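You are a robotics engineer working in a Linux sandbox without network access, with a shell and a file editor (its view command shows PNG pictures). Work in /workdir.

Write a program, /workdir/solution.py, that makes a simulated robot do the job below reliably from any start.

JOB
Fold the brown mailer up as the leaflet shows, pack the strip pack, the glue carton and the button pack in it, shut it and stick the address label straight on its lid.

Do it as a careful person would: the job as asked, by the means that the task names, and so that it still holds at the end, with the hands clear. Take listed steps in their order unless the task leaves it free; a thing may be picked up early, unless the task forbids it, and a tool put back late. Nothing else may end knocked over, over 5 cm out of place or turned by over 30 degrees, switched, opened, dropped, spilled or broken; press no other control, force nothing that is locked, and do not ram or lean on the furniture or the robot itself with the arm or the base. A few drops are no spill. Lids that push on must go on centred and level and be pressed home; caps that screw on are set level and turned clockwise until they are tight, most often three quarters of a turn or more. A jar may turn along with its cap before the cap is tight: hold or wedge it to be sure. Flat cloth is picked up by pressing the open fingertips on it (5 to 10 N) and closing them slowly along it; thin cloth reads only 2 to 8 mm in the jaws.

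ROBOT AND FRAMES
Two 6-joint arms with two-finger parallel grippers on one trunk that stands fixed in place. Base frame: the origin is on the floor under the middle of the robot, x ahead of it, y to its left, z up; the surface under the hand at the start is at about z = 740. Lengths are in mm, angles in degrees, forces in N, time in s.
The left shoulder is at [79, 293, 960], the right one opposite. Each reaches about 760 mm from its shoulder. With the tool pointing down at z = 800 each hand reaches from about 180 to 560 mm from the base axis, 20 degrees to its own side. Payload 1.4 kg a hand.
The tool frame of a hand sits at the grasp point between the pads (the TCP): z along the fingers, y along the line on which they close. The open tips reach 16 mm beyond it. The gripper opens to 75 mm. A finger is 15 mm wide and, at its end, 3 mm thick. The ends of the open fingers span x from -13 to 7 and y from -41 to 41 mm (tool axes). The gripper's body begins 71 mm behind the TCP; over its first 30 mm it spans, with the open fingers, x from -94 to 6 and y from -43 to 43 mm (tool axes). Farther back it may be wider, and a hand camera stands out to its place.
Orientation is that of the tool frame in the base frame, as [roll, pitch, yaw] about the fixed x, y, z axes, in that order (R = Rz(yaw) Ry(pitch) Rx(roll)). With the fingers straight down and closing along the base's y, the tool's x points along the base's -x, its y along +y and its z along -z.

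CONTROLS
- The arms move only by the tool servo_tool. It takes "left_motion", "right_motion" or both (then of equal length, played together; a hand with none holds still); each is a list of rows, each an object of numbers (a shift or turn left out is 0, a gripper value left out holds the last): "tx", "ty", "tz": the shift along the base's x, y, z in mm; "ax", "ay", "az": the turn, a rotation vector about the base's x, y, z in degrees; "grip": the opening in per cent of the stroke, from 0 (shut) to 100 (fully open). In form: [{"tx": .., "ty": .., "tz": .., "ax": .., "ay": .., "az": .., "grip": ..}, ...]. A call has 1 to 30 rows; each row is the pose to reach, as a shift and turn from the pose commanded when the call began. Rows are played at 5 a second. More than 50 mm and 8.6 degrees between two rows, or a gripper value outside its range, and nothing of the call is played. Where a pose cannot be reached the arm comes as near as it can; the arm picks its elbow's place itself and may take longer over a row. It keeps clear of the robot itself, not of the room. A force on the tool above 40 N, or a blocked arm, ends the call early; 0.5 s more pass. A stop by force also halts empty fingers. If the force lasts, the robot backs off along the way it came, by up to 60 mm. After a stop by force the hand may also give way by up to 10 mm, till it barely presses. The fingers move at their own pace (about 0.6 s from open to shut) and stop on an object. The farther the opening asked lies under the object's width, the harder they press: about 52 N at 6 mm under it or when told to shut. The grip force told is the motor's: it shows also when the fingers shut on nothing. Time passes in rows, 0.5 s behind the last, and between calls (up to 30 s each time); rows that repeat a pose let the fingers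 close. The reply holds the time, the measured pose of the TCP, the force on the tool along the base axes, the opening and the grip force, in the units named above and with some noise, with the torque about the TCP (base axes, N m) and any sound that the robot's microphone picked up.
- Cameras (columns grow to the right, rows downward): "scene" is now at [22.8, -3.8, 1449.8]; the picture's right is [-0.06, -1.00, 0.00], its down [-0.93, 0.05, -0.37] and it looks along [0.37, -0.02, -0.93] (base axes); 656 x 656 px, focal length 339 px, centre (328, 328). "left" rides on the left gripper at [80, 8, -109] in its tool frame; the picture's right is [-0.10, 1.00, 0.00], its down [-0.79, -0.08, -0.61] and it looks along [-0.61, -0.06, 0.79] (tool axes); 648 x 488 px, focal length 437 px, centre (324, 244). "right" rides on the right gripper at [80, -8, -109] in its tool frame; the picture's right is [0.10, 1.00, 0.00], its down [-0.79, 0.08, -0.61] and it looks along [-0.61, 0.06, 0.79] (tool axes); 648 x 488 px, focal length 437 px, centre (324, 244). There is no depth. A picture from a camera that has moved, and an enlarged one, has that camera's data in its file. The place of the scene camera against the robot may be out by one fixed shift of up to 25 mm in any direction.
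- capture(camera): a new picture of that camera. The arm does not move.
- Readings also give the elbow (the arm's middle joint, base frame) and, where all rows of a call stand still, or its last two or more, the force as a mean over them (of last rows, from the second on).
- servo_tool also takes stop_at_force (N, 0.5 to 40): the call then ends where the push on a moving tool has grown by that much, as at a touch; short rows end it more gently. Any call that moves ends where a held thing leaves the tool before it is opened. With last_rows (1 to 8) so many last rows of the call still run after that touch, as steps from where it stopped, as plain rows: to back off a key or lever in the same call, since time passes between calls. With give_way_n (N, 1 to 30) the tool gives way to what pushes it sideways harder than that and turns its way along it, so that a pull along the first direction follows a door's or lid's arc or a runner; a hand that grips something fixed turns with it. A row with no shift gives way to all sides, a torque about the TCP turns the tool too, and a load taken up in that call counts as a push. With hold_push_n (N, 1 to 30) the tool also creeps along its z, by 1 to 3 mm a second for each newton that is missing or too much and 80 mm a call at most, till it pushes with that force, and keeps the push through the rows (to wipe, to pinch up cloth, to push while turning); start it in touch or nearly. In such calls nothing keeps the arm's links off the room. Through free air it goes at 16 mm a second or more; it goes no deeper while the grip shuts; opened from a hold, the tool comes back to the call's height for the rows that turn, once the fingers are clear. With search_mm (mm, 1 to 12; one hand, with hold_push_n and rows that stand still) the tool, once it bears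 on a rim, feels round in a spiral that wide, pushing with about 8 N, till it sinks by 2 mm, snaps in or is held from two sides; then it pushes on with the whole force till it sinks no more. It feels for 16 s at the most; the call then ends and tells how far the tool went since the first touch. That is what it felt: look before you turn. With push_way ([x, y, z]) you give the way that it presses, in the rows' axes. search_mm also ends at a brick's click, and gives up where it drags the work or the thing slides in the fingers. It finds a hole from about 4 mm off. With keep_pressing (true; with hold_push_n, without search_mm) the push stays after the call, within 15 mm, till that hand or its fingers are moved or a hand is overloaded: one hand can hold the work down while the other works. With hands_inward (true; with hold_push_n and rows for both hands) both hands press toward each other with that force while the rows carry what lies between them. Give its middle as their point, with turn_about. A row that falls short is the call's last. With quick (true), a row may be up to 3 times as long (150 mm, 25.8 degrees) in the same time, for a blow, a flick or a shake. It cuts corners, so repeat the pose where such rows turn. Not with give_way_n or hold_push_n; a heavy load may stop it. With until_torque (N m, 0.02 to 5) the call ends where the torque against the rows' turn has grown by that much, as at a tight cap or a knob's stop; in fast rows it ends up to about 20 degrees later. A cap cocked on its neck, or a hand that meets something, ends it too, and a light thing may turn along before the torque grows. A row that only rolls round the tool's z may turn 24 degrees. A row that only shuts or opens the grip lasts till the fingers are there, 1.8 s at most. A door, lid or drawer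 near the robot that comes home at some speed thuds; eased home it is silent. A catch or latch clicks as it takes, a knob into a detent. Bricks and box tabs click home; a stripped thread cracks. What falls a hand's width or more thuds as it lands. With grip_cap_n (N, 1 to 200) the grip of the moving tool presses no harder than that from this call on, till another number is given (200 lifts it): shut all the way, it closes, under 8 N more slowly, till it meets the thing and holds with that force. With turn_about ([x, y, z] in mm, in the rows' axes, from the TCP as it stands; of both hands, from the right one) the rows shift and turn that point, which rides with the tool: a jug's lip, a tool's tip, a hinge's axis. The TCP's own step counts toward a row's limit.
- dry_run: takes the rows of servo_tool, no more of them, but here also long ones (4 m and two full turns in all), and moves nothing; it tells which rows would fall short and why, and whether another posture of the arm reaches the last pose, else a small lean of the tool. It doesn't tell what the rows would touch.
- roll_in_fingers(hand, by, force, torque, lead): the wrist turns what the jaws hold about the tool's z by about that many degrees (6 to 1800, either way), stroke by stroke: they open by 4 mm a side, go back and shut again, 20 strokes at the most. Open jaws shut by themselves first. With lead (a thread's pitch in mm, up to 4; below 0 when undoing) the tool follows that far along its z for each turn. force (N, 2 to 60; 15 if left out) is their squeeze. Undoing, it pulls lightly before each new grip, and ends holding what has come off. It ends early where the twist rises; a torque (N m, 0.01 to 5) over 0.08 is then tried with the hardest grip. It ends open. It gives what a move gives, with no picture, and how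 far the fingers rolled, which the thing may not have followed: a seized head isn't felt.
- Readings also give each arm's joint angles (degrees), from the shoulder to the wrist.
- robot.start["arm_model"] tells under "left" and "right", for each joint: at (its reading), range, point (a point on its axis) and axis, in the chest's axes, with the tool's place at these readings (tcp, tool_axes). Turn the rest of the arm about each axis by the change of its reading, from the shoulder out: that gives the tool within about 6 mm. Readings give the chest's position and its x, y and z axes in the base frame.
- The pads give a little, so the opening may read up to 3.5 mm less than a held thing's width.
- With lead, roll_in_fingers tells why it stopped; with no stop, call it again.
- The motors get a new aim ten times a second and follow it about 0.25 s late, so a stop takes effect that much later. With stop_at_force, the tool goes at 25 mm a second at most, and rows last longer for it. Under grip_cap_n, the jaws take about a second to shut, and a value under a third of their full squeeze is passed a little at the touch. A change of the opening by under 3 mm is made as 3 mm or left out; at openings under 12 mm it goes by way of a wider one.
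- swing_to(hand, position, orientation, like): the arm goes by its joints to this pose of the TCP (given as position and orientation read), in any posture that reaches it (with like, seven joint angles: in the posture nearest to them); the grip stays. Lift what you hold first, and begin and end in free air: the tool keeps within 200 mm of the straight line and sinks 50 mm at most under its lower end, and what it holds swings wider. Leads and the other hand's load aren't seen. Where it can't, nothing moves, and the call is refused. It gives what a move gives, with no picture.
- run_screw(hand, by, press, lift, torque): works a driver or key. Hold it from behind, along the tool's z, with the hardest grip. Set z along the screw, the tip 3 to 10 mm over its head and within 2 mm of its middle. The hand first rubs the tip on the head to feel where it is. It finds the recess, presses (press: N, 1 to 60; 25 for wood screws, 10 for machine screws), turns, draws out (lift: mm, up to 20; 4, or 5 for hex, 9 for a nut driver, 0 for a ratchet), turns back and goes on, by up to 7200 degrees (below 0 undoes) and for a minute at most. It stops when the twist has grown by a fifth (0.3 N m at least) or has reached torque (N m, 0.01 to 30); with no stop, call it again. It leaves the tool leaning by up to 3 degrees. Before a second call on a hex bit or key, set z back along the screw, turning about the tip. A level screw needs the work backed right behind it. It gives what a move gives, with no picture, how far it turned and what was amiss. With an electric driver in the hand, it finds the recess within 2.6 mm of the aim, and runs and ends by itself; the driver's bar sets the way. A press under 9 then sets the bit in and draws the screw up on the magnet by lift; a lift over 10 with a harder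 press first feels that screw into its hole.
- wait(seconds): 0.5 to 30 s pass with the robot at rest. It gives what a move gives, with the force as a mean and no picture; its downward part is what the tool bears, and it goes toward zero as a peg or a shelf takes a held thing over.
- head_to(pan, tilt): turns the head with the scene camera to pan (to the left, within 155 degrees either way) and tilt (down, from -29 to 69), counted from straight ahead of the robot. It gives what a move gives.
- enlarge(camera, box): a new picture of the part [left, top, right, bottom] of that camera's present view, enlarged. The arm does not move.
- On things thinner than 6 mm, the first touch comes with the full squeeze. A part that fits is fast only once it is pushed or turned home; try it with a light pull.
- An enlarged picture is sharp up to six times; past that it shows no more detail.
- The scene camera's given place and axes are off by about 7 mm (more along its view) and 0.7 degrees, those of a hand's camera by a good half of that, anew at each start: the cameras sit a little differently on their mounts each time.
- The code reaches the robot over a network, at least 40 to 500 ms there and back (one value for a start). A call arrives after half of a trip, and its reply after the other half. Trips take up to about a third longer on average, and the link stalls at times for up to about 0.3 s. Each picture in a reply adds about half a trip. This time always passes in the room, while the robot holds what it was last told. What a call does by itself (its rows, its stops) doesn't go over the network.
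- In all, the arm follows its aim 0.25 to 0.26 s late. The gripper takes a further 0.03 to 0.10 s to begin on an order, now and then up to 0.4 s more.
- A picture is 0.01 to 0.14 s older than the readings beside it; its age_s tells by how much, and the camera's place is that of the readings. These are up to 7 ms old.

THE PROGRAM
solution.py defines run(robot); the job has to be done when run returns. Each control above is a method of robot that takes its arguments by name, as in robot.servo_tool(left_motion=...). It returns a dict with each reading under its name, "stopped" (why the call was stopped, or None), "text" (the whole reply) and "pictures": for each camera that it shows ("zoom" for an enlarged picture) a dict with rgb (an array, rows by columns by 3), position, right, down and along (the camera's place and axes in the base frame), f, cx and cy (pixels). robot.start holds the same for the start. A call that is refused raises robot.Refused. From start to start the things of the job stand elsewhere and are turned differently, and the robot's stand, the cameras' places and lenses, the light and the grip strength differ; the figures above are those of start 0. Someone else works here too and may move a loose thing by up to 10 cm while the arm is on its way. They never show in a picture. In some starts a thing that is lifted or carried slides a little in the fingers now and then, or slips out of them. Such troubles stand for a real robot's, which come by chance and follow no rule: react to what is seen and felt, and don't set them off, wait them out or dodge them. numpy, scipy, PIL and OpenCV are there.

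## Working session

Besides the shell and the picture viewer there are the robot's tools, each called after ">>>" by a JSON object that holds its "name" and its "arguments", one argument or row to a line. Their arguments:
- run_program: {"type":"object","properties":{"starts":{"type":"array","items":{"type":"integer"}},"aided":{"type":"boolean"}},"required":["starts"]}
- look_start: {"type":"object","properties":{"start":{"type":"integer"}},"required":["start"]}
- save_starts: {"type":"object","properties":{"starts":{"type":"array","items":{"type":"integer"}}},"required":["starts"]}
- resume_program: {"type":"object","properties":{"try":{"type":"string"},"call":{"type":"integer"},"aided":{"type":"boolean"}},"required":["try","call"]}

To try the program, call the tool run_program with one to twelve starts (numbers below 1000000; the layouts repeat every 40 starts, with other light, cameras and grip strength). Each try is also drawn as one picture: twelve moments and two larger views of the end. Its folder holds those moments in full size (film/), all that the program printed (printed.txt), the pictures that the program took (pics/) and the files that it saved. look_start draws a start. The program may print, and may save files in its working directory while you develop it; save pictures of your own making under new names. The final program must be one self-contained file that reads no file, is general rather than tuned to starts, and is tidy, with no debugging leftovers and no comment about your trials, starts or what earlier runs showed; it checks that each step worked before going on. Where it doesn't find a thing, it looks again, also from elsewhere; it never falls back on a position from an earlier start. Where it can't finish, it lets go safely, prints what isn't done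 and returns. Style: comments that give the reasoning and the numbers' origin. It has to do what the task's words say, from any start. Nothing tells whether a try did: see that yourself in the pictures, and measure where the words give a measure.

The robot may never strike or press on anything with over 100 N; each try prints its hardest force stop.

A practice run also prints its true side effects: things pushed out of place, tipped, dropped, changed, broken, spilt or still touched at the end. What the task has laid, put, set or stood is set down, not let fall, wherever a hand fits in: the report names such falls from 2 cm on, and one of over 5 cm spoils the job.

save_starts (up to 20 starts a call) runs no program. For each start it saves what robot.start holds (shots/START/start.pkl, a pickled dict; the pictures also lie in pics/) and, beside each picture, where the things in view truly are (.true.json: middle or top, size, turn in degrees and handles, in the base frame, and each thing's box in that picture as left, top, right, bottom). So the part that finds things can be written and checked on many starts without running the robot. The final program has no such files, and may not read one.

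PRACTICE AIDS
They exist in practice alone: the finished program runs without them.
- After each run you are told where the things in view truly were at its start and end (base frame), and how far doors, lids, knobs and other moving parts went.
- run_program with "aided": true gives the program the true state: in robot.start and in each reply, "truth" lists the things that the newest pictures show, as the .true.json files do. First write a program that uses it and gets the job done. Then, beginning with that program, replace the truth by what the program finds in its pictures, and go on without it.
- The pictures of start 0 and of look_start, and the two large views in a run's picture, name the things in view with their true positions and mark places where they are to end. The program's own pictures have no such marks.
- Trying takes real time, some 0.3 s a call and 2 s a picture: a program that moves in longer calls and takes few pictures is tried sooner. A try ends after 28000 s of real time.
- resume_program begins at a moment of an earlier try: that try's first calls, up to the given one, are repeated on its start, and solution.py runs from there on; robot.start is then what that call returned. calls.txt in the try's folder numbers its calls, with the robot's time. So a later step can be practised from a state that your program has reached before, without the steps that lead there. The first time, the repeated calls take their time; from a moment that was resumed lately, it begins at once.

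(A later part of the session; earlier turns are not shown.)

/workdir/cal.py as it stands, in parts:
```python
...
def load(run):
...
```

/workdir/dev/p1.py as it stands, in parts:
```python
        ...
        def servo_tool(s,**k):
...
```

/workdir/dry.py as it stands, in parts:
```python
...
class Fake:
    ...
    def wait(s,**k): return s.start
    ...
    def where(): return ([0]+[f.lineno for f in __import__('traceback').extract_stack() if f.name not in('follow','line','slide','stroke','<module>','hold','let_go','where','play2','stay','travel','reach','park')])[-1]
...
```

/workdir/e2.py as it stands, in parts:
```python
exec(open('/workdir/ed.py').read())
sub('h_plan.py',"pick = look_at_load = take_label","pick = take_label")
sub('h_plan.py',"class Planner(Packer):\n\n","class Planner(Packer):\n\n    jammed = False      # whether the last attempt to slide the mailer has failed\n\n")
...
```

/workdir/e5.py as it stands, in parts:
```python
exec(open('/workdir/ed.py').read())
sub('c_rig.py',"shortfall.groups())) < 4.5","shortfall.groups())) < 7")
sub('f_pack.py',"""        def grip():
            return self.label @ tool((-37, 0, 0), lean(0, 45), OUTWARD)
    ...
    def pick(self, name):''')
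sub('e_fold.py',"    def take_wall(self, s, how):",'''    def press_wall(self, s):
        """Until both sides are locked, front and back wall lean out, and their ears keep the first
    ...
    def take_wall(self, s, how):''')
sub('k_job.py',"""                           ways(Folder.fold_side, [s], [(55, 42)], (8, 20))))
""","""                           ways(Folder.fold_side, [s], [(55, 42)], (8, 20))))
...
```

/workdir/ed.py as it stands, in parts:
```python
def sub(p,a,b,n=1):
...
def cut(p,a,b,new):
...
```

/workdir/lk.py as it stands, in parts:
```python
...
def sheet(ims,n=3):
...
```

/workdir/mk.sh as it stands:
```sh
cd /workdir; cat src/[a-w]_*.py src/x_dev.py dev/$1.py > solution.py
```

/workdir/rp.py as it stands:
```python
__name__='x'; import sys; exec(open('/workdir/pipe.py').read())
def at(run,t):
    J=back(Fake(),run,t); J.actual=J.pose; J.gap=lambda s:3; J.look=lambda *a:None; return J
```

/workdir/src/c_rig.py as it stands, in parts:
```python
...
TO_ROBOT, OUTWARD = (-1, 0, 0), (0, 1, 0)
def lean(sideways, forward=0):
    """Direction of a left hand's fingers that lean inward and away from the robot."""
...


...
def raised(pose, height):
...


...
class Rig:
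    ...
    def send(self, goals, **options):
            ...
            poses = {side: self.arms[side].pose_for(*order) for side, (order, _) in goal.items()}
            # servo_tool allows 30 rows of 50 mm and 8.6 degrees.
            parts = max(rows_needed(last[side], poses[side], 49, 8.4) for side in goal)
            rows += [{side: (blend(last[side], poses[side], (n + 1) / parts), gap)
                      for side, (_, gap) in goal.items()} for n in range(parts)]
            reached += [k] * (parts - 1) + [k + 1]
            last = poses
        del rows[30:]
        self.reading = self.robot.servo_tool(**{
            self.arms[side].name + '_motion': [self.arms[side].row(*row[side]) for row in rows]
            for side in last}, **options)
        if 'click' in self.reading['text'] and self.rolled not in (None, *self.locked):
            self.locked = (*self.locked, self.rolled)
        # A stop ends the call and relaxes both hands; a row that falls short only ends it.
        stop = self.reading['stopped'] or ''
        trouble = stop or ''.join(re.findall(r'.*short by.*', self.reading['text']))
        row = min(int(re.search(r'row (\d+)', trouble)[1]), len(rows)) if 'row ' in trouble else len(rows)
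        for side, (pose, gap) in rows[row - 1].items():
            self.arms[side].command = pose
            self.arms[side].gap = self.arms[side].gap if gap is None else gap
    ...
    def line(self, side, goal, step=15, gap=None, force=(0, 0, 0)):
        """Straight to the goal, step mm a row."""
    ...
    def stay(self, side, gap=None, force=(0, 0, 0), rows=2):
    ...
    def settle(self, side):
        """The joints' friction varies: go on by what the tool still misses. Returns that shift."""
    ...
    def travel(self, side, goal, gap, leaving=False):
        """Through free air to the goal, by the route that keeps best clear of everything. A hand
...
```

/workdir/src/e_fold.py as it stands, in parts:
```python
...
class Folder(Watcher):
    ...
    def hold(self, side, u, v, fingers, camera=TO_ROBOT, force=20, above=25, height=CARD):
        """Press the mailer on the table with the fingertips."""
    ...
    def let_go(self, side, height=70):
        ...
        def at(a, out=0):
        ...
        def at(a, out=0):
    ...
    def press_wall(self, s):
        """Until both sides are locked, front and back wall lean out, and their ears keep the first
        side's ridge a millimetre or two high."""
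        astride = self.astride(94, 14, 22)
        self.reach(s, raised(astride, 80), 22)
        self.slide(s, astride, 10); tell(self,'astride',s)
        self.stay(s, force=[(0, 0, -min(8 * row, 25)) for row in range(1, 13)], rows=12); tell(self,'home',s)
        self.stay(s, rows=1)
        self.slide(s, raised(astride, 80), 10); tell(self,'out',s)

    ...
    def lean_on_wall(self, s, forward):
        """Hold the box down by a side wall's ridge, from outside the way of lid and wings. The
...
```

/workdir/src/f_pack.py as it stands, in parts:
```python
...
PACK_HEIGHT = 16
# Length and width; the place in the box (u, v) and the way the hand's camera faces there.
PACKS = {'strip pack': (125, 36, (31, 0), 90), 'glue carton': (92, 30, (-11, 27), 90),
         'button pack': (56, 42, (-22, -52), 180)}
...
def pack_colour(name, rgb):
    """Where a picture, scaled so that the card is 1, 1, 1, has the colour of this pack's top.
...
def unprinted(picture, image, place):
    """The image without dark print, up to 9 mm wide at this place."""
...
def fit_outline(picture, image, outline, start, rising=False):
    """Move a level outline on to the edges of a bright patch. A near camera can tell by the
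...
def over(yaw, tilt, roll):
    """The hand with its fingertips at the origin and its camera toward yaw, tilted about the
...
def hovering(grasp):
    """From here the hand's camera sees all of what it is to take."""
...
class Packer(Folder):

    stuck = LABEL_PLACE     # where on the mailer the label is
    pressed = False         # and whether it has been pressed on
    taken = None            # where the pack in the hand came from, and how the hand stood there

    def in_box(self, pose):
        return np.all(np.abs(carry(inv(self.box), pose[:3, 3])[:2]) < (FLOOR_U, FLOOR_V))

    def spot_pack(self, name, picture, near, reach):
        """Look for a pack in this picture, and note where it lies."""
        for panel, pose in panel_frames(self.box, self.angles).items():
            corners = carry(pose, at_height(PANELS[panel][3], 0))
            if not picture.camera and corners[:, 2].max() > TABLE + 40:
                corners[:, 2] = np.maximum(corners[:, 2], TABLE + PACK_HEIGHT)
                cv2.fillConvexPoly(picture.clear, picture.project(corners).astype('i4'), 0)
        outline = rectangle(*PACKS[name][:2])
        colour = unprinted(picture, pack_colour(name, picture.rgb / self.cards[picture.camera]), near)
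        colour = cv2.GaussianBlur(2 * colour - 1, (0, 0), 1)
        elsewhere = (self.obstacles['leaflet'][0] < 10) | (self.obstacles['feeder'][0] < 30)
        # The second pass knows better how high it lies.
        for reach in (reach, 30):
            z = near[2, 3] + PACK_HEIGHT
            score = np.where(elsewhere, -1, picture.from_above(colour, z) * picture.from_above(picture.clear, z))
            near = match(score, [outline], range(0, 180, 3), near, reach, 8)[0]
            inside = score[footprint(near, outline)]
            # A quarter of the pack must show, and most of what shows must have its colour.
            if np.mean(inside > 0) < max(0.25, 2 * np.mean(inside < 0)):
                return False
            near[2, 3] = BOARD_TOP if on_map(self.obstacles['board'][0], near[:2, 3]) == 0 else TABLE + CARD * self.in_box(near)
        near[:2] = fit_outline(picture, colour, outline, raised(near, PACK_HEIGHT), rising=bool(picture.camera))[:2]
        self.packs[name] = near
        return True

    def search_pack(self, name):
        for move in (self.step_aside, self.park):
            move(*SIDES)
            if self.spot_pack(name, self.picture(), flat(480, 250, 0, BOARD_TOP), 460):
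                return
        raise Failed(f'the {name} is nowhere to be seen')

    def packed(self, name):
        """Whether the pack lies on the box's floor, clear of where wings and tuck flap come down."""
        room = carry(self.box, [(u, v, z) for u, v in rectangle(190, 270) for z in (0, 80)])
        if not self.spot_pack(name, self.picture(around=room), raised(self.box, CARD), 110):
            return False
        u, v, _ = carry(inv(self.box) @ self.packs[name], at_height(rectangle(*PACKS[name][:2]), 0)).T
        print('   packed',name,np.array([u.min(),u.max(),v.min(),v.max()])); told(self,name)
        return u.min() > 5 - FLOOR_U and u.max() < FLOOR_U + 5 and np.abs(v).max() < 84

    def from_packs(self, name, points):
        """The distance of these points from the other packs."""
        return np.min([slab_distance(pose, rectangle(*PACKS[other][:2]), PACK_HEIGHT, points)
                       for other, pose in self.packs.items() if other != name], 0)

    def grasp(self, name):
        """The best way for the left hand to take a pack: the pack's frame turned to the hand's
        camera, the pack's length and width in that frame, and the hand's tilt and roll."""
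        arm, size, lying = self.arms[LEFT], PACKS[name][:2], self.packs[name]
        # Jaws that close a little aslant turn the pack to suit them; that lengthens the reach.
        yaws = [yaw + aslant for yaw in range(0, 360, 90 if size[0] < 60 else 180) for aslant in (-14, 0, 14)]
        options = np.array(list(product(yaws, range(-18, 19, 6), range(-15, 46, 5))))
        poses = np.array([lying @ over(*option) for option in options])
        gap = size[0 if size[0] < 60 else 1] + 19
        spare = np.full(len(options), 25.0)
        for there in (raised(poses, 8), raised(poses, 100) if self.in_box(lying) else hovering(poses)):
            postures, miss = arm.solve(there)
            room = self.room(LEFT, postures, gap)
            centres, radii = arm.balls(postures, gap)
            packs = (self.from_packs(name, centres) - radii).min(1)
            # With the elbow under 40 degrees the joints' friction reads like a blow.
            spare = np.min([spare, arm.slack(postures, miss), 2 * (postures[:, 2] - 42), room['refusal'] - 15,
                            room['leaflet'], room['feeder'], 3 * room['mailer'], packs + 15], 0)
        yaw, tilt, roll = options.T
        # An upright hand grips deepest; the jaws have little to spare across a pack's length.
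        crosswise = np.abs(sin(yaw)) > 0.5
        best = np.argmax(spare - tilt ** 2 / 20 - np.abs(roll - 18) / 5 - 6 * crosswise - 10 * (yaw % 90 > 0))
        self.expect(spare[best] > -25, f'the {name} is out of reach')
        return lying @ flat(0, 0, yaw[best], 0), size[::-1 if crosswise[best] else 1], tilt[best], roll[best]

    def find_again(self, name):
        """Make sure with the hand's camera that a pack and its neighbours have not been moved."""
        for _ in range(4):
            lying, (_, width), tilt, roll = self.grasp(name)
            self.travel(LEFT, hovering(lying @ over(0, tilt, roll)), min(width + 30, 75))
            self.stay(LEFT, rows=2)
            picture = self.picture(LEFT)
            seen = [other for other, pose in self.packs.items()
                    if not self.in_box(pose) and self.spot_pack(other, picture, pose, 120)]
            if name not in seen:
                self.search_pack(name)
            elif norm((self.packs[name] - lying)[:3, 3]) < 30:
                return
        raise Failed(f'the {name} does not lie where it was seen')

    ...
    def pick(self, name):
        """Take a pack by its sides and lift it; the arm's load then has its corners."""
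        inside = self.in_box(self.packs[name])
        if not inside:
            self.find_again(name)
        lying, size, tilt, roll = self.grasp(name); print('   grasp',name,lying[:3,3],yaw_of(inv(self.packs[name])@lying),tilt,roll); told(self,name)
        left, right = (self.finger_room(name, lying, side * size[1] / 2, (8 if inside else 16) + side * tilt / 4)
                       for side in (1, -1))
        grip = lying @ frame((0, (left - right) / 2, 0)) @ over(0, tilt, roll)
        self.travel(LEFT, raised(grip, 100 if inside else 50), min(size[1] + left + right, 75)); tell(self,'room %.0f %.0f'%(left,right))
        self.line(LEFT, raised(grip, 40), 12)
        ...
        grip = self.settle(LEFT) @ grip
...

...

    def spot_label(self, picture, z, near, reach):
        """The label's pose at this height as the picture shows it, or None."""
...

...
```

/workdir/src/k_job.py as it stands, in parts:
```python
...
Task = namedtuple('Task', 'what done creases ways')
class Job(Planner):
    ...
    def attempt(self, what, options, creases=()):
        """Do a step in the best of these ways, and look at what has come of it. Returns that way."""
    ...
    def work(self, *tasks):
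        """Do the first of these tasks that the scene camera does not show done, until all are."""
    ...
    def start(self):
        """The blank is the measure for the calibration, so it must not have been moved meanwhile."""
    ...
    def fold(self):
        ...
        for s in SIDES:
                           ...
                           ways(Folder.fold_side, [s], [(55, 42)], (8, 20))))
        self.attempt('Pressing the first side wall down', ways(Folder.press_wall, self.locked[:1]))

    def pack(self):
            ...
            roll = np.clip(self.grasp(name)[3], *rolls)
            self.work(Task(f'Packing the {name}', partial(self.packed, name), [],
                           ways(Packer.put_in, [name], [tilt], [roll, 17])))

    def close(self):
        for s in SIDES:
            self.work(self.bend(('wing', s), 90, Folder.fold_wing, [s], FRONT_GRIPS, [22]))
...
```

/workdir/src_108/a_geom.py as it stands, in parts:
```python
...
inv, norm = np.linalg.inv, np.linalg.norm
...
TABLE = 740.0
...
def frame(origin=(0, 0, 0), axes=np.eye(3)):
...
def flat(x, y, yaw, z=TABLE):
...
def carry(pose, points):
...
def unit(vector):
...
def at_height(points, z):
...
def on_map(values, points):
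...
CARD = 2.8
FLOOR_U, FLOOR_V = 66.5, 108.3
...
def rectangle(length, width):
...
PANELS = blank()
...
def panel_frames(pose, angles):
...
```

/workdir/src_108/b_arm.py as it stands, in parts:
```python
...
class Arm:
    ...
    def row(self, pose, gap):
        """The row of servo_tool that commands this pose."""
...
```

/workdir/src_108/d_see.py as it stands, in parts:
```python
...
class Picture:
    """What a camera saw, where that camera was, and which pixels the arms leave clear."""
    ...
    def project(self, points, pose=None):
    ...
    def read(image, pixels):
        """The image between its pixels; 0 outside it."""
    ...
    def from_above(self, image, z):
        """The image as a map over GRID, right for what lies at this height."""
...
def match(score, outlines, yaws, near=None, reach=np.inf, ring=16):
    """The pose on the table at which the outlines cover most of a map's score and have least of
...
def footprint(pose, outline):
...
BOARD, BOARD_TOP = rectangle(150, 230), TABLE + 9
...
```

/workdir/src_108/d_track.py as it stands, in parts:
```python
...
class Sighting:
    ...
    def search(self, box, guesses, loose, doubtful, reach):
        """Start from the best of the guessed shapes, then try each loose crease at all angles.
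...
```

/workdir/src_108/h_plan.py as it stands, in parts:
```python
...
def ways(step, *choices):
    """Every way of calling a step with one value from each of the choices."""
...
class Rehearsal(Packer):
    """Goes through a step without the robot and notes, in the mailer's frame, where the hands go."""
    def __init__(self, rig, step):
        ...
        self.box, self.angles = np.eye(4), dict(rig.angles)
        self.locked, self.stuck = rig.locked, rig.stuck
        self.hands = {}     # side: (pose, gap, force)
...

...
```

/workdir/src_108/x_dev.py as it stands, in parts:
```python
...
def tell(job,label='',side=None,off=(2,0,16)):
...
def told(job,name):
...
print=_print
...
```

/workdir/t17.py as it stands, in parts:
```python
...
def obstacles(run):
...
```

```bash
cd /workdir && cat src/d_track.py
```

```text
# ---------------------------------------------------------------- following the mailer's shape

def edge_model():
    """Points along every panel's edges with their outward normals and their panel's number, and
    each panel's bounding lines (a x + b y + c < 0 inside)."""
    samples, bounds = [], []
    for k, (*_, outline) in enumerate(PANELS.values()):
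        points, normals = along_edges(outline, 8)
        samples.append(np.c_[at_height(points, CARD / 2), at_height(normals, 0), np.full(len(points), k)])
        bounds.append(np.resize(np.c_[outward(outline), -np.sum(outward(outline) * outline, 1)], (10, 3)))
    samples = np.vstack(samples)
    return samples[:, :3], samples[:, 3:6], samples[:, 6].astype(int), np.array(bounds, 'f')


def hangs_on(name, other):
    return name is not None and (name == other or hangs_on(PANELS[name][0], other))


EDGE_POINTS, EDGE_NORMALS, OWNERS, BOUNDS = edge_model()
CREASES = ['tilt', *list(PANELS)[1:]]
CARRIED = np.array([[name == 'tilt' or hangs_on(panel, name) for name in CREASES] for panel in PANELS])[OWNERS]


def shapes(angles, name):
    """The mailer's shapes with one crease at all angles."""
    if name == 'back':
        # The blank rests either on its floor or on its lid.
        return [{**angles, name: a, 'tilt': tilt} for a in range(0, 125, 4) for tilt in {0, a * (a < 30)}]
    if name[0] == 'top':
        # The two creases of the narrow top cannot be told apart.
        return [{**angles, name: a * 0.45, ('inner', name[1]): a * 0.55} for a in range(0, 190, 5)]
    if name == 'lid' and angles.get('tuck', 0) > 25:
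        return [{**angles, name: a, 'tuck': tuck} for a in range(-12, 96, 4) for tuck in (50, 70, 90)]
    return [{**angles, name: a} for a in range(-12, 125, 4)]


class Sighting:
    """Fits the mailer's pose and the angles of its creases to one picture of the scene camera."""

    def __init__(self, picture, card, obstacles, fixed):
        self.picture, self.eye, self.fixed = picture, picture.pose[:3, 3], fixed
        red, green, blue = np.moveaxis(picture.rgb / np.float32(card), 2, 0)
        # In light and in shade the card's blue is about as strong as its red, on this scale;
        # that of the table and of white paper is 1.5 to 1.7 times as strong.
        self.tint = np.clip((1.33 * red - blue) / (0.12 * red + 0.01), -1, 1)
        brown = picture.from_above(self.tint * (picture.clear > 0.99), TABLE)
        # The board is brown too, and so are the drawings on the leaflet.
        brown = np.where(obstacles['leaflet'][0] < 8, np.minimum(brown, 0.3), brown)
        self.brown = np.where(obstacles['board'][0] < 20, np.minimum(brown, 0), brown).astype('f')
        self.red, light = red.copy(), np.log(red + green + 0.15)
        dx, dy = cv2.Sobel(light, -1, 1, 0), cv2.Sobel(light, -1, 0, 1)
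        self.grain = cv2.GaussianBlur(np.dstack([dx * dx, 2 * dx * dy, dy * dy]), (0, 0), 1.0)

    def shadow(self, box, angles):
        """The cells of GRID that the mailer hides."""
        cells = np.zeros(GRID.shape[:2], 'f')
        for name, pose in panel_frames(box, angles).items():
            corners = self.picture.behind(carry(pose, at_height(PANELS[name][3], CARD / 2)))
            cv2.fillConvexPoly(cells, np.round(8 * (corners[:, :2] - GRID[0, 0]) / CELL)[:, ::-1].astype('i4'), 1, shift=3)
        return cells

    def edges(self, box, angles):
        """The edges that the camera should see: which of the model's points, where they are, the
        direction across them, the length that each stands for, whether they outline the whole, and
        how far their panel's visible face looks upward."""
        frames = np.array(list(panel_frames(box, angles).values()))
        spin = frames[OWNERS, :3, :3]
        points = np.einsum('pij,pj->pi', spin, EDGE_POINTS) + frames[OWNERS, :3, 3]
        normals, faces = np.einsum('pij,pj->pi', spin, EDGE_NORMALS), spin[:, :, 2]
        rays = points - self.eye
        across = np.cross(rays, np.cross(normals, faces))
        length = norm(across, axis=1) / norm(rays, axis=1)
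        across *= (np.sign(np.sum(across * normals, 1)) / norm(across, axis=1))[:, None]
        # Both edges of a panel that is seen edge-on fall on one line in the picture.
        length *= np.minimum(0.5 + 4 * np.abs(np.sum(faces * rays, 1)) / norm(rays, axis=1), 1)
        points += across * CARD / 2 * np.abs(np.sum(across * faces, 1))[:, None]
        # Where a ray that just misses the edge meets each panel, 1 being the edge's own distance.
        eyes = inv(frames)[:, :3] @ np.r_[self.eye, 1] - (0, 0, CARD / 2)
        local = ((points + across - self.eye) @ frames[:, :3, :3]).transpose(0, 2, 1).astype('f')
        far = np.float32(-eyes[:, 2:]) / local[:, 2]
        met = np.float32(eyes[..., None]) + far[:, None] * local
        met[:, 2] = 1
        far[((BOUNDS @ met).max(1) > 0.5) | (far < 0)] = np.inf
        behind = (far.min(0) - 1) * norm(rays, axis=1)
        # A crease that is nearly flat hardly shows.
        bent = np.abs(np.sum(faces * frames[far.argmin(0), :3, 2], 1)) < cos(30)
        seen = (behind > -5) & (bent | (behind > 8)) & (self.picture.read(self.picture.clear, self.picture.project(points)) > 0.99)
        upward = -faces[:, 2] * np.sign(np.sum(faces * rays, 1))
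        return seen, points[seen], across[seen], length[seen], np.isinf(behind[seen]), upward[seen]

    def strength(self, points, across, offsets):
        """How strongly the brightness changes across the edges, at these offsets from them."""
        pixels = self.picture.project(points[:, None] + np.array(offsets)[:, None] * across[:, None])
        way = self.picture.project(points + across) - self.picture.project(points)
        dx, dy = (way / norm(way, axis=1)[:, None]).T
        return np.sqrt(np.abs(np.einsum('pok,kp->po', self.picture.read(self.grain, pixels), [dx * dx, dx * dy, dy * dy])))

    def covers(self, box, angles):
        return np.vdot(self.shadow(box, angles), self.brown)

    def score(self, box, angles):
        """In cells of brown that are covered; an edge that shows counts like a strip 6 mm wide."""
        _, points, across, length, _, upward = self.edges(box, angles)
        shows = np.clip(self.strength(points, across, (-1.5, 0, 1.5)).max(1) / 0.25 - 1, -1, 1)
        # The light comes from above: a face that looks up is not dark, nor one that looks down bright.
        red = self.picture.read(self.red, self.picture.project(points - 5 * across))
        shows -= (upward > 0.5) & (red < 0.5) | (upward < -0.2) & (red > 0.7)
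        return self.covers(box, angles) + 3 * shows @ length

    def place(self, box, angles, reach):
        """The pose, within reach mm, at which the mailer's outline fits best."""
        best = (-np.inf, box)
        for yaw in span(-reach / 5, reach / 5, 4):
            turned = box @ flat(0, 0, yaw, 0)
            room = int(reach / CELL)
            fit = cv2.matchTemplate(np.pad(self.brown, room), self.shadow(turned, angles), cv2.TM_CCORR)
            if fit.max() > best[0]:
                # What stands high seems to move farther than it does.
                shift = 0.85 * CELL * (np.array(np.unravel_index(fit.argmax(), fit.shape)) - room)
                best = (fit.max(), frame((*shift, 0)) @ turned)
        return best[1]

    def refine(self, box, angles, loose, reaches):
        """Move the model's edges on to the nearest ones in the picture, sought within ever
        shorter reaches. Only the loose creases are expected to have changed much."""
        believed = now = np.array([angles.get(name, 0) for name in CREASES], float)
        trust = np.array([0.02 if name in loose else 5 if name in self.fixed else 0.4 for name in CREASES])
        # A floor that lies on the table stays there.
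        trust[0] = 0.4 if believed[0] > 1 else 1e4
        for reach in reaches:
            angles = dict(zip(CREASES, now))
            seen, points, across, length, outline, _ = self.edges(box, angles)
            offsets = np.linspace(-reach, reach, 41)
            pixels = self.picture.project(points[:, None] + offsets[:, None] * across[:, None])
            tint = self.picture.read(self.tint, pixels)
            # An outline has card on its inner side and none on the outer.
            parted = (2 * np.cumsum(tint, 1) - tint.sum(1, keepdims=True)) / 41
            strength = self.strength(points, across, offsets)
            worth = np.minimum(strength, 0.9) * (strength == maximum_filter1d(strength, 3))
            worth *= np.where(outline[:, None], np.clip(parted + 0.3, 0, 1), reach < 7) * (1 - 0.4 * np.abs(offsets) / reach)
            off, weight = offsets[worth.argmax(1)], length * np.clip(worth.max(1) / 0.3 - 0.5, 0, 1) * (0.4 + 0.6 * outline)
            frames = panel_frames(box, angles)
            slopes = [across[:, 0], across[:, 1], np.radians(np.cross(points - box[:3, 3], across)[:, 2])]
            for k, name in enumerate(CREASES):
                pose, sense = (box, -1) if name == 'tilt' else (frames[name], 1)
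                _, point, axis, _ = PANELS['back' if name == 'tilt' else name]
                lever = np.cross(points - carry(pose, (*point, CARD / 2)), across)
                slopes.append(np.radians(lever @ pose[:3, :2] @ axis) * sense * CARRIED[seen, k])
            slopes, change = np.array(slopes).T, np.zeros(len(slopes))
            prior = np.r_[0.1, 0.1, 0.3, trust * (1 + reach / 4)]
            for _ in range(4):
                weights = weight / (1 + ((off - slopes @ change) / (reach / 3)) ** 2)
                change = np.linalg.solve(slopes.T * weights @ slopes + np.diag(prior),
                                         slopes.T * weights @ off + prior * np.r_[0, 0, 0, believed - now])
            box, now = frame((*change[:2], 0)) @ box @ flat(0, 0, change[2], 0), now + change[3:]
        return box, dict(zip(CREASES, now))

    def misfit(self, box, angles):
        """The share of a band along the outline that is wrongly brown, or wrongly not."""
        cells = self.shadow(box, angles)
        depth = distance_transform_edt(cells) - distance_transform_edt(1 - cells)
        band = (np.abs(depth) > 1.5) & (np.abs(depth) < 5)
        return np.mean((self.brown * np.sign(depth))[band] < -0.4) + max(0, 0.5 - np.mean(self.brown[band] != 0))

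    def search(self, box, guesses, loose, doubtful, reach):
        """Start from the best of the guessed shapes, then try each loose crease at all angles.
        Doubtful creases are changed only where that clearly mends the outline."""
        def best(fits):
            return max(fits, key=lambda fit: self.score(*fit))

        fit = best(self.refine(self.place(box, angles, reach), angles, loose, (20, 12, 6, 4)) for angles in guesses)
        for _ in range(3):
            before = self.score(*fit)
            for name in loose:
                shape = best((fit[0], shape) for shape in shapes(fit[1], name))
                fit = best([fit, self.refine(*shape, loose, (6, 4))])
            for _ in doubtful[:2]:
                name, shape = max(((name, shape) for name in doubtful for shape in shapes(fit[1], name)[::2]),
                                  key=lambda pair: self.covers(fit[0], pair[1]))
                if self.covers(fit[0], shape) > self.covers(*fit) + 25:
                    fit = self.refine(fit[0], shape, [*loose, name], (12, 6, 4))
            if self.score(*fit) < before + 20:
                break
            fit = best([fit, self.refine(*fit, loose, (15, 8, 5))])
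        return self.refine(*fit, loose, (4, 3, 2))


class Watcher(Eyes):

    seen = {}       # the creases' angles at the last look

    def look(self, *creases):
        """Find the mailer's pose and shape anew; the named creases are those just worked on."""
        fixed = [name for name in CREASES[1:] if name[-1] in self.locked and name[0] != 'wing'
                 or name in ('front', 'back') and len(self.locked) == 2
                 or self.angles.get('lid', 0) > 84 and not creases]
        free = [name for name in CREASES[1:] if name not in fixed and name[0] != 'inner']
        fixed += [name for name in free if abs(self.angles.get(name, 0)) < 3 and 'ear' not in name[0]]
        # Work on its ears pushes the front wall about, and its edge lies against card.
        loose = [name for name in free if name in creases or name == 'front' and self.angles.get(name, 0) > 50]
        guesses = [self.angles, self.seen][:1 + bool(creases)]
        guesses = [{**angles, 'tilt': tilt} for angles in guesses
                   for tilt in {0, angles.get('back', 0) * (3 < angles.get('back', 0) < 30)}]
        corners = np.vstack([carry(pose, at_height(PANELS[name][3], 0)) for angles in guesses
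                             for name, pose in panel_frames(self.box, angles).items()])
        fits = []
        for reach, doubtful in ((50, []), (130, free), (260, free)):
            picture = self.picture(around=corners + at_height(rectangle(2 * reach, 2 * reach), 0)[:, None])
            sighting = Sighting(picture, self.cards[None], self.obstacles, fixed)
            # A front wall that leans out looks much like a box that stands nearer.
            leaning = [{**guesses[0], 'front': 50}] * (bool(doubtful) and 'front' in loose)
            fit = sighting.search(self.box, guesses + leaning, loose, doubtful, reach)
            fits.append((sighting.misfit(*fit), *fit))
            if fits[-1][0] < 0.012 * len(fits):
                break
        misfit, box, angles = min(fits, key=lambda fit: fit[0])
        self.expect(misfit < 0.1, 'the mailer is not to be made out')
        self.box, self.angles, self.seen, self.misfit = box, angles, dict(angles), [fit[0] for fit in fits]
```

```bash
cd /workdir && cat > t46.py <<'E'
exec(open('/workdir/lk.py').read())
import json
J=at('109_start77',1500); ims=[]
for n in (683,696):
    j=json.load(open(f'runs/109_start77/pics/{n}_zoom.json')); rgb=cv2.imread(f'runs/109_start77/pics/{n}_zoom.png')[...,::-1].copy()
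    j=j.get('camera',j) if isinstance(j.get('camera'),dict) else j
    shot=dict(j,rgb=rgb); p=Picture(shot); p.pose=p.given@J.scene_error; im=rgb.copy()
    name='glue carton'
    mk=pack_colour(name,p.rgb/J.cards[None]); cv2.drawContours(im,cv2.findContours(mk.astype('u1'),0,1)[0],-1,(0,255,0),1)
    k=440/max(im.shape); im=cv2.resize(im,None,fx=k,fy=k); o=np.zeros((440,440,3),'u1'); o[:im.shape[0],:im.shape[1]]=im; ims.append(o)
    px=p.project(carry(J.box,[(-12,v,33) for v in range(0,70,12)])).astype(int); __builtins__.print((p.rgb/J.cards[None])[px[:,1],px[:,0]].round(2).tolist())
sheet(ims,2)
E
sh mk.sh f1; python3 t46.py; cat pipe.py
```

```text
[[0.41999998688697815, 0.7300000190734863, 1.4900000095367432], [0.4300000071525574, 0.7400000095367432, 1.4900000095367432], [0.4300000071525574, 0.7300000190734863, 1.4700000286102295], [0.4099999964237213, 0.7200000286102295, 1.4500000476837158], [0.41999998688697815, 0.7200000286102295, 1.4600000381469727], [0.4000000059604645, 0.6899999976158142, 1.399999976158142]]
[[0.41999998688697815, 0.7200000286102295, 1.4900000095367432], [0.41999998688697815, 0.7300000190734863, 1.4800000190734863], [0.41999998688697815, 0.7300000190734863, 1.4700000286102295], [0.41999998688697815, 0.7200000286102295, 1.4700000286102295], [0.41999998688697815, 0.7200000286102295, 1.4600000381469727], [0.4099999964237213, 0.699999988079071, 1.409999966621399]]
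__name__='x'; exec(open('/workdir/plan.py').read())
W=pickle.load(open('worlds.pkl','rb'))
def world(k,cls=None):
    w=W[k]; J=(cls or Planner)(Fake()); J.box=w['box']; J.board=w["board"]; J.label=w["label"]; J.packs={n:pickle.load(open("packs.pkl","rb"))[k][n.split()[0]] for n in PACKS}
    J.keep_clear('board',footprint(w['board'],BOARD),766); J.keep_clear('feeder',footprint(w['label']@frame((33,0,0)),FEEDER)|footprint(w['label'],LABEL),815)
    J.keep_clear('leaflet',(GRID[...,0]>w['foot'])&(abs(GRID[...,1]-w['ly'][1]+205)<205)|(GRID[...,0]>900),1140); return J
if sys.argv[0]=='pipe.py':
  for k in map(int,sys.argv[2:]):
    J=world(k); out=[]; t=time.time()
    for name,step,*ch in PLAN[slice(*map(int,sys.argv[1].split(':')))] :
        L=ways(step,*ch); way,route=J.choose(L); v=list(product(*ch))[L.index(way)]
        if route: J.box=route[-1]
        out.append('%s%s %s%s'%(name[:7],'LR'[v[0]<0],J.why[-1],'@%d,%d,%d'%(*J.box[:2,3],yaw_of(J.box)) if route else ''))
        R=Rehearsal(J,way)
        if J.why[-1]<0: out[-1]+=str({k:v for k,v in why(J,R.notes,J.box).items() if v<0})
        J.angles=R.angles
    print(k,'%.0fs'%(time.time()-t),' | '.join(out),flush=True)
```

View /workdir/v/m.png

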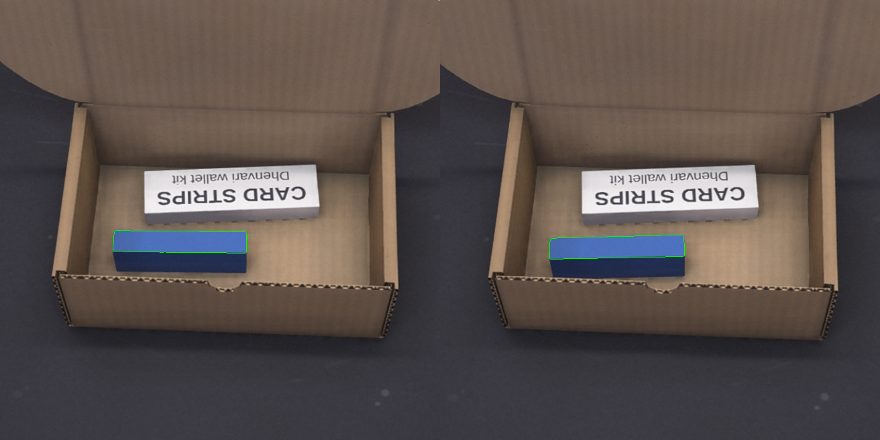

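```bash
cd /workdir && rm -rf src_109 && cp -r src src_109 && cat > e1.py <<'E'
exec(open('/workdir/ed.py').read())
f='c_rig.py'
sub(f,'''        self.reading = self.robot.servo_tool(**{
            self.arms[side].name + '_motion': [self.arms[side].row(*row[side]) for row in rows]
            for side in last}, **options)
''','''        motions = {self.arms[side].name + '_motion': [self.arms[side].row(*row[side]) for row in rows] for side in last}
        try:
            self.reading = self.robot.servo_tool(**motions, **options)
        except self.robot.Refused as refusal:
            # The controller may break a call off on its way, which is like a stop.
            self.reading = {**self.robot.wait(seconds=1), 'stopped': str(refusal)}
''')
sub(f,"row = min(int(re.search(r'row (\\d+)', trouble)[1]), len(rows)) if 'row ' in trouble else len(rows)",
      "row = min(map(int, [*re.findall(r'row (\\d+)', trouble)[:1], len(rows)]))")
f='f_pack.py'
sub(f,"'glue carton': (92, 30, (-11, 27), 90)","'glue carton': (92, 30, (-11, 25), 90)")
sub(f,'''    taken = None            # where the pack in the hand came from, and how the hand stood there
''','''    taken = None            # where the pack in the hand came from, and how the hand stood there
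    inside = None           # corners of the top of the pack that was put in last, in the mailer's frame
''')
cut(f,'    def spot_pack','    def search_pack','''    def spot_pack(self, name, picture, near, reach, on_edge=False):
        """Look for a pack in this picture, and note where it lies. Returns its top's corners, or None."""
        for panel, pose in panel_frames(self.box, self.angles).items():
            corners = carry(pose, at_height(PANELS[panel][3], 0))
            if not picture.camera and corners[:, 2].max() > TABLE + 40:
                corners[:, 2] = np.maximum(corners[:, 2], TABLE + PACK_HEIGHT)
                cv2.fillConvexPoly(picture.clear, picture.project(corners).astype('i4'), 0)
        width, height = (PACKS[name][1], PACK_HEIGHT)[::-1 if on_edge else 1]
        outline = rectangle(PACKS[name][0], width)
        colour = unprinted(picture, pack_colour(name, picture.rgb / self.cards[picture.camera]), near)
        colour = cv2.GaussianBlur(2 * colour - 1, (0, 0), 1)
        elsewhere = (self.obstacles['leaflet'][0] < 10) | (self.obstacles['feeder'][0] < 30)
        # The second pass knows better how high it lies.
        for reach in (reach, 30):
            z = near[2, 3] + height
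            score = np.where(elsewhere, -1, picture.from_above(colour, z) * picture.from_above(picture.clear, z))
            near = match(score, [outline], range(0, 180, 3), near, reach, 8)[0]
            covered = score[footprint(near, outline)]
            # A quarter of the pack must show, and most of what shows must have its colour.
            if np.mean(covered > 0) < max(0.25, 2 * np.mean(covered < 0)):
                return None
            on_board = on_map(self.obstacles['board'][0], near[:2, 3]) == 0
            near[2, 3] = BOARD_TOP if on_board else TABLE + CARD * self.in_box(near)
        near[:2] = fit_outline(picture, colour, outline, raised(near, height), rising=bool(picture.camera))[:2]
        self.packs[name] = near
        return carry(near, at_height(outline, height))

''')
sub(f,"if self.spot_pack(name, self.picture(), flat(480, 250, 0, BOARD_TOP), 460):","if self.spot_pack(name, self.picture(), flat(480, 250, 0, BOARD_TOP), 460) is not None:")
sub(f,"if not self.in_box(pose) and self.spot_pack(other, picture, pose, 120)]","if not self.in_box(pose) and self.spot_pack(other, picture, pose, 120) is not None]")
cut(f,'    def packed','    def from_packs','''    def packed(self, name):
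        """Whether the pack is seen in the box; notes where."""
        picture = self.picture(around=carry(self.box, [(u, v, z) for u, v in rectangle(190, 270) for z in (0, 80)]))
        for on_edge in (False, True):
            top = self.spot_pack(name, picture, raised(self.box, CARD), 110, on_edge)
            if top is not None and self.in_box(self.packs[name]):
                self.inside = carry(inv(self.box), top); print('   packed',name,np.array([self.inside.min(0),self.inside.max(0)]).T[:2].ravel(),on_edge); told(self,name)
                return True
        return False

    def overhang(self, margin=0):
        """The shift that takes that pack out of the way of tuck flap and wings. The wings stand up
        to 14 degrees inward, so they come down at v = 84."""
        low = np.maximum((5 + margin - FLOOR_U, margin - 84) - self.inside.min(0)[:2], 0)
        high = np.minimum((FLOOR_U + 5 - margin, 84 - margin) - self.inside.max(0)[:2], 0)
        return np.r_[low + high, 0]

''')
sub(f,"for there in (raised(poses, 8), raised(poses, 100) if self.in_box(lying) else hovering(poses)):","for there in (raised(poses, 8), hovering(poses)):")
sub(f,'''        inside = self.in_box(self.packs[name])
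        if not inside:
            self.find_again(name)
''','''        self.find_again(name)
''')
sub(f,"(8 if inside else 16) + side * tilt / 4)\n                       for side in (1, -1))","16 + side * tilt / 4) for side in (1, -1))")
sub(f,"raised(grip, 100 if inside else 50)","raised(grip, 50)")
sub(f,'''    def spot_label''','''    def draw_in(self, name, tilt, forward):
        """Between the packs there is no room to take one anew. So a pack that has come to lie too near
        a wall is drawn off it under the fingertips, while the other hand holds the box."""
        *_, (_, v), yaw = PACKS[name]
        s, shift = RIGHT if v < 0 else LEFT, self.box[:3, :3] @ self.overhang(margin=12)
        top = self.box @ frame(self.inside.mean(0)) @ over(yaw, tilt, 17)
        self.lean_on_wall(-s, forward)
        self.travel(s, raised(top, 80), 0)
        self.line(s, raised(top, 15), 12)
        self.line(s, self.settle(s) @ top, 5); tell(self,'on pack',s)
        self.stay(s, force=(0, 0, -4)); tell(self,'pressing',s)
        # Half of the push is needed to slide it.
        self.line(s, frame(shift) @ self.pose(s), 2, force=2 * unit(shift) - (0, 0, 4)); tell(self,'drawn',s)
        self.let_go(s, 80); tell(self,'off',s)
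        self.let_go(-s)

    def spot_label''')
f='h_plan.py'
sub(f,"self.locked, self.stuck = rig.locked, rig.stuck","self.locked, self.stuck, self.inside = rig.locked, rig.stuck, rig.inside")
f='k_job.py'
sub(f,"        self.attempt('Pressing the first side wall down', ways(Folder.press_wall, self.locked[:1]))",
"""        for s in self.locked:
            self.attempt('Pressing a side wall down', ways(Folder.press_wall, [s]))""")
sub(f,'''            self.work(Task(f'Packing the {name}', partial(self.packed, name), [],
                           ways(Packer.put_in, [name], [tilt], [roll, 17])))
''','''            self.work(Task(f'Packing the {name}', partial(self.packed, name), [],
                           ways(Packer.put_in, [name], [tilt], [roll, 17])),
                      Task(f'Drawing the {name} off the wall', lambda: not self.overhang().any(), [],
                           ways(Packer.draw_in, [name], [tilt], (10, 28))))
''')
sub('e_fold.py','''"""Until both sides are locked, front and back wall lean out, and their ears keep the first
        side's ridge a millimetre or two high."""''','''"""Until both sides are locked, front and back wall lean out, and their ears keep the sides'
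        ridges a millimetre or two high."""''')
E
python3 e1.py && cat > dev/n1.py <<'E'
def trial(robot):
    job=Job(robot); job.start()
    job.lean_on_wall=lambda s,f: job.hold(s,0,140,lean(30,16),TO_ROBOT,20,above=60)
    Rehearsal.lean_on_wall=lambda self,s,f: self.hold(s,0,140,lean(30,16),TO_ROBOT,20,above=60)
    PACKS['glue carton']=(92,30,(-11,42),90); PACKS['button pack']=(56,42,(-22,-68),180)
    for name,tilt in (('glue carton',-9),('button pack',10)):
        job.work(Task(f'Packing the {name}', partial(job.packed, name), [], ways(Packer.put_in, [name], [tilt], [17])),
                 Task(f'Drawing the {name} off the wall', lambda: not job.overhang().any(), [], ways(Packer.draw_in, [name], [tilt], (10, 28))))
    print('ALL DONE')
TRIES=4
E
sh mk.sh n1
```

```text
(no output)
```

>>> {"name": "run_program", "arguments": {
  "starts": [45,57,71],
  "aided": true
}}

```text
start 45: the program ran to its end; ended at 424 s after 196 calls; force stops 0; side effects: none; picture: runs/110_start45/film.png
truly, at the start (base frame, mm): brown mailer middle [323.0, 39.0, 741.0], turned -89.0 degrees; strip pack middle [383.0, 515.0, 757.0], turned 14.0 degrees; brown mailer inside top [327.0, 39.0, 743.0], turned -89.0 degrees; glue carton middle [401.0, 442.0, 757.0], turned 14.0 degrees; button pack middle [419.0, 369.0, 757.0], turned 14.0 degrees; brown mailer front wall middle [220.0, 37.0, 741.0], turned to 0.0 degrees (shut 90.0, open 0.0); brown mailer right front ear middle [224.0, -98.0, 741.0], turned to -0.0 degrees (shut 90.0, open 0.0); brown mailer right outer wall middle [326.0, -106.0, 741.0], turned to 0.0 degrees (shut 90.0, open 0.0); brown mailer back wall middle [426.0, 42.0, 741.0], turned to -0.0 degrees (shut 90.0, open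 0.0); brown mailer right wall top middle [327.0, -145.0, 741.0], turned to 0.0 degrees (shut 90.0, open 0.0); brown mailer left front ear middle [218.0, 172.0, 741.0], turned to -0.0 degrees (shut 90.0, open 0.0); brown mailer left outer wall middle [319.0, 184.0, 741.0], turned to 0.0 degrees (shut 90.0, open 0.0); brown mailer right back ear middle [427.0, -93.0, 741.0], turned to 0.0 degrees (shut 90.0, open 0.0); brown mailer right inner wall middle [328.0, -185.0, 741.0], turned to 0.0 degrees (shut 90.0, open 0.0); brown mailer left wall top middle [318.0, 224.0, 741.0], turned to 0.0 degrees (shut 90.0, open 0.0); brown mailer left back ear middle [421.0, 177.0, 741.0], turned to 0.0 degrees (shut 90.0, open 0.0)
truly, at the end (base frame, mm): brown mailer middle [352.0, 15.0, 741.0], turned -81.0 degrees; strip pack middle [384.0, 515.0, 757.0], turned 14.0 degrees; brown mailer inside top [356.0, 16.0, 743.0], turned -81.0 degrees; glue carton middle [338.0, 55.0, 751.0], turned -81.0 degrees; button pack middle [419.0, 369.0, 757.0], turned 14.0 degrees; address label middle [377.0, -363.0, 815.0], turned -83.0 degrees; label feeder middle [410.0, -359.0, 777.0], turned -83.0 degrees; order picking board middle [401.0, 442.0, 744.0], turned 14.0 degrees; brown mailer left inner wall middle [318.0, 237.0, 742.0], turned to 0.0 degrees (shut 90.0, open 0.0); brown mailer left wall top middle [324.0, 198.0, 742.0], turned to 0.4 degrees (shut 90.0, open 0.0); brown mailer right inner wall middle [386.0, -206.0, 742.0], turned to 0.0 degrees (shut 90.0, open 0.0); brown mailer left outer wall middle [330.0, 159.0, 741.0], turned to -0.0 degrees (shut 90.0, open 0.0); brown mailer right wall top middle [380.0, -167.0, 742.0], turned to 0.6 degrees (shut 90.0,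 open 0.0); brown mailer left back ear middle [432.0, 164.0, 742.0], turned to 0.0 degrees (shut 90.0, open 0.0); brown mailer right front ear middle [272.0, -134.0, 742.0], turned to 0.1 degrees (shut 90.0, open 0.0); brown mailer left front ear middle [231.0, 133.0, 742.0], turned to 0.1 degrees (shut 90.0, open 0.0)
truly, parts that move: brown mailer front wall turns from 90 (shut) to 0 (open) degrees: 0 at the start, 0 to 0.1 on the way, 0.1 at the end; brown mailer right front ear turns from 90 (shut) to 0 (open) degrees: -0 at the start, -0 to 0.1 on the way, 0.1 at the end; brown mailer right outer wall turns from 90 (shut) to 0 (open) degrees: 0 at the start, 0 to 0.1 on the way, -0 at the end; brown mailer back wall turns from 90 (shut) to 0 (open) degrees: -0 at the start, -0 to -0 on the way, 0 at the end; brown mailer right wall top turns from 90 (shut) to 0 (open) degrees: 0 at the start, 0 to 0.6 on the way, 0.6 at the end; brown mailer left front ear turns from 90 (shut) to 0 (open) degrees: -0 at the start, -0 to 0.1 on the way, 0.1 at the end; brown mailer left outer wall turns from 90 (shut) to 0 (open) degrees: 0 at the start, -0.1 to 0.1 on the way, -0 at the end; brown mailer right back ear turns from 90 (shut) to 0 (open) degrees: 0 at the start, 0 to 0.1 on the way, 0.1 at the end
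FAILED Failed('Drawing the glue carton off the wall did not work') [2522, 2310, 459]
cpu 93 mem 210

start 57: the program ran to its end; ended at 490 s after 223 calls; force stops 1, the hardest at 40 N; side effects: none; picture: runs/110_start57/film.png
truly, at the start (base frame, mm): brown mailer middle [402.0, 5.0, 741.0], turned -108.0 degrees; strip pack middle [624.0, 452.0, 757.0], turned -2.0 degrees; brown mailer inside top [406.0, 4.0, 743.0], turned -108.0 degrees; glue carton middle [621.0, 377.0, 757.0], turned -2.0 degrees; button pack middle [619.0, 302.0, 757.0], turned -2.0 degrees; address label middle [447.0, -414.0, 815.0], turned -74.0 degrees; brown mailer right front ear middle [264.0, -92.0, 741.0], turned to -0.0 degrees (shut 90.0, open 0.0); brown mailer front wall middle [304.0, 37.0, 741.0], turned to 0.0 degrees (shut 90.0, open 0.0); brown mailer right outer wall middle [357.0, -133.0, 741.0], turned to 0.0 degrees (shut 90.0, open 0.0); brown mailer right wall top middle [345.0, -171.0, 741.0], turned to 0.0 degrees (shut 90.0, open 0.0); brown mailer right inner wall middle [333.0, -208.0, 741.0], turned to 0.0 degrees (shut 90.0, open 0.0); brown mailer right back ear middle [457.0, -155.0, 741.0], turned to 0.0 degrees (shut 90.0, open 0.0); brown mailer back wall middle [500.0, -26.0, 741.0], turned to -0.0 degrees (shut 90.0, open 0.0); brown mailer left front ear middle [347.0, 165.0, 741.0], turned to -0.0 degrees (shut 90.0, open 0.0); brown mailer left outer wall middle [446.0, 143.0, 741.0], turned to 0.0 degrees (shut 90.0, open 0.0); brown mailer left wall top middle [459.0, 181.0, 741.0], turned to 0.0 degrees (shut 90.0, open 0.0)
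truly, at the end (base frame, mm): brown mailer middle [401.0, 10.0, 741.0], turned -96.0 degrees; strip pack middle [624.0, 452.0, 757.0], turned -2.0 degrees; brown mailer inside top [405.0, 10.0, 743.0], turned -96.0 degrees; glue carton middle [393.0, 49.0, 751.0], turned 85.0 degrees; button pack middle [374.0, -47.0, 751.0], turned -7.0 degrees; address label middle [447.0, -414.0, 815.0], turned -74.0 degrees; label feeder middle [479.0, -405.0, 777.0], turned -74.0 degrees; brown mailer left inner wall middle [423.0, 233.0, 742.0], turned to 0.0 degrees (shut 90.0, open 0.0); brown mailer right inner wall middle [379.0, -213.0, 742.0], turned to 0.1 degrees (shut 90.0, open 0.0); brown mailer left wall top middle [419.0, 194.0, 742.0], turned to 0.5 degrees (shut 90.0, open 0.0); brown mailer right wall top middle [383.0, -174.0, 742.0], turned to 0.5 degrees (shut 90.0, open 0.0); brown mailer left front ear middle [313.0, 154.0, 742.0], turned to 0.1 degrees (shut 90.0, open 0.0); brown mailer left outer wall middle [415.0, 154.0, 741.0], turned to -0.0 degrees (shut 90.0, open 0.0); brown mailer right outer wall middle [387.0, -134.0, 742.0], turned to 0.0 degrees (shut 90.0, open 0.0); brown mailer right front ear middle [287.0, -115.0, 742.0], turned to 0.2 degrees (shut 90.0, open 0.0); order picking board middle [621.0, 377.0, 744.0], turned -2.0 degrees
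truly, parts that move: brown mailer right front ear turns from 90 (shut) to 0 (open) degrees: -0 at the start, -0 to 0.2 on the way, 0.2 at the end; brown mailer front wall turns from 90 (shut) to 0 (open) degrees: 0 at the start, 0 to 0.2 on the way, 0.2 at the end; brown mailer right outer wall turns from 90 (shut) to 0 (open) degrees: 0 at the start, 0 to 0.1 on the way, 0 at the end; brown mailer right wall top turns from 90 (shut) to 0 (open) degrees: 0 at the start, -0.2 to 0.6 on the way, 0.5 at the end; brown mailer right inner wall turns from 90 (shut) to 0 (open) degrees: 0 at the start, 0 to 0.2 on the way, 0.1 at the end; brown mailer right back ear turns from 90 (shut) to 0 (open) degrees: 0 at the start, 0 to 0.1 on the way, 0.1 at the end; brown mailer back wall turns from 90 (shut) to 0 (open) degrees: -0 at the start, -0 to -0 on the way, 0 at the end; brown mailer left front ear turns from 90 (shut) to 0 (open) degrees: -0 at the start, -0 to 0.2 on the way, 0.1 at the end
ALL DONE
cpu 126 mem 244

start 71: the program ran to its end; ended at 580 s after 247 calls; force stops 1, the hardest at 40 N; side effects: none; picture: runs/110_start71/film.png
truly, at the start (base frame, mm): brown mailer middle [373.0, -42.0, 741.0], turned -84.0 degrees; strip pack middle [429.0, 397.0, 757.0], turned 125.0 degrees; brown mailer inside top [377.0, -41.0, 743.0], turned -84.0 degrees; glue carton middle [491.0, 440.0, 757.0], turned 125.0 degrees; button pack middle [552.0, 483.0, 757.0], turned 125.0 degrees; address label middle [398.0, -364.0, 815.0], turned -85.0 degrees; label feeder middle [431.0, -361.0, 777.0], turned -85.0 degrees; brown mailer right inner wall middle [394.0, -265.0, 741.0], turned to 0.0 degrees (shut 90.0, open 0.0); brown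 mailer right wall top middle [391.0, -226.0, 741.0], turned to 0.0 degrees (shut 90.0, open 0.0); brown mailer right front ear middle [284.0, -186.0, 741.0], turned to -0.0 degrees (shut 90.0, open 0.0); brown mailer right outer wall middle [387.0, -186.0, 741.0], turned to 0.0 degrees (shut 90.0, open 0.0); order picking board middle [491.0, 440.0, 744.0], turned 125.0 degrees; brown mailer right back ear middle [487.0, -166.0, 741.0], turned to 0.0 degrees (shut 90.0, open 0.0); brown mailer front wall middle [270.0, -52.0, 741.0], turned to 0.0 degrees (shut 90.0, open 0.0); brown mailer right lid wing middle [589.0, -146.0, 741.0], turned to 0.0 degrees (shut 90.0, open 0.0)
truly, at the end (base frame, mm): brown mailer middle [369.0, 33.0, 741.0], turned -119.0 degrees; strip pack middle [431.0, 398.0, 757.0], turned 125.0 degrees; brown mailer inside top [373.0, 31.0, 743.0], turned -119.0 degrees; glue carton middle [378.0, 71.0, 751.0], turned 62.0 degrees; button pack middle [334.0, -13.0, 751.0], turned 154.0 degrees; address label middle [398.0, -364.0, 815.0], turned -85.0 degrees; label feeder middle [431.0, -361.0, 777.0], turned -85.0 degrees; order picking board middle [492.0, 441.0, 744.0], turned 125.0 degrees; brown mailer left front ear middle [346.0, 201.0, 742.0], turned to 0.2 degrees (shut 90.0, open 0.0); brown mailer left inner wall middle [478.0, 229.0, 742.0], turned to 0.1 degrees (shut 90.0, open 0.0); brown mailer left wall top middle [459.0, 195.0, 742.0], turned to 0.4 degrees (shut 90.0, open 0.0); brown mailer right inner wall middle [261.0, -163.0, 742.0], turned to -0.0 degrees (shut 90.0, open 0.0); brown mailer left outer wall middle [440.0, 160.0, 741.0], turned to -0.0 degrees (shut 90.0, open 0.0); brown mailer right wall top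 middle [280.0, -128.0, 742.0], turned to 0.4 degrees (shut 90.0, open 0.0); brown mailer right back ear middle [393.0, -134.0, 742.0], turned to 0.1 degrees (shut 90.0, open 0.0); brown mailer right lid wing middle [488.0, -175.0, 742.0], turned to 0.1 degrees (shut 90.0, open 0.0)
truly, parts that move: brown mailer right inner wall turns from 90 (shut) to 0 (open) degrees: 0 at the start, 0 to 0 on the way, -0 at the end; brown mailer right wall top turns from 90 (shut) to 0 (open) degrees: 0 at the start, 0 to 0.5 on the way, 0.4 at the end; brown mailer right front ear turns from 90 (shut) to 0 (open) degrees: -0 at the start, -0 to 0.1 on the way, 0.1 at the end; brown mailer right outer wall turns from 90 (shut) to 0 (open) degrees: 0 at the start, 0 to 0.1 on the way, -0 at the end; brown mailer right back ear turns from 90 (shut) to 0 (open) degrees: 0 at the start, 0 to 0.2 on the way, 0.1 at the end; brown mailer front wall turns from 90 (shut) to 0 (open) degrees: 0 at the start, 0 to 0.2 on the way, 0.2 at the end; brown mailer right lid wing turns from 90 (shut) to 0 (open) degrees: 0 at the start, 0 to 0.1 on the way, 0.1 at the end; brown mailer left back ear turns from 90 (shut) to 0 (open) degrees: 0 at the start, -0.1 to 0.3 on the way, 0.3 at the end
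ALL DONE
cpu 114 mem 235
```

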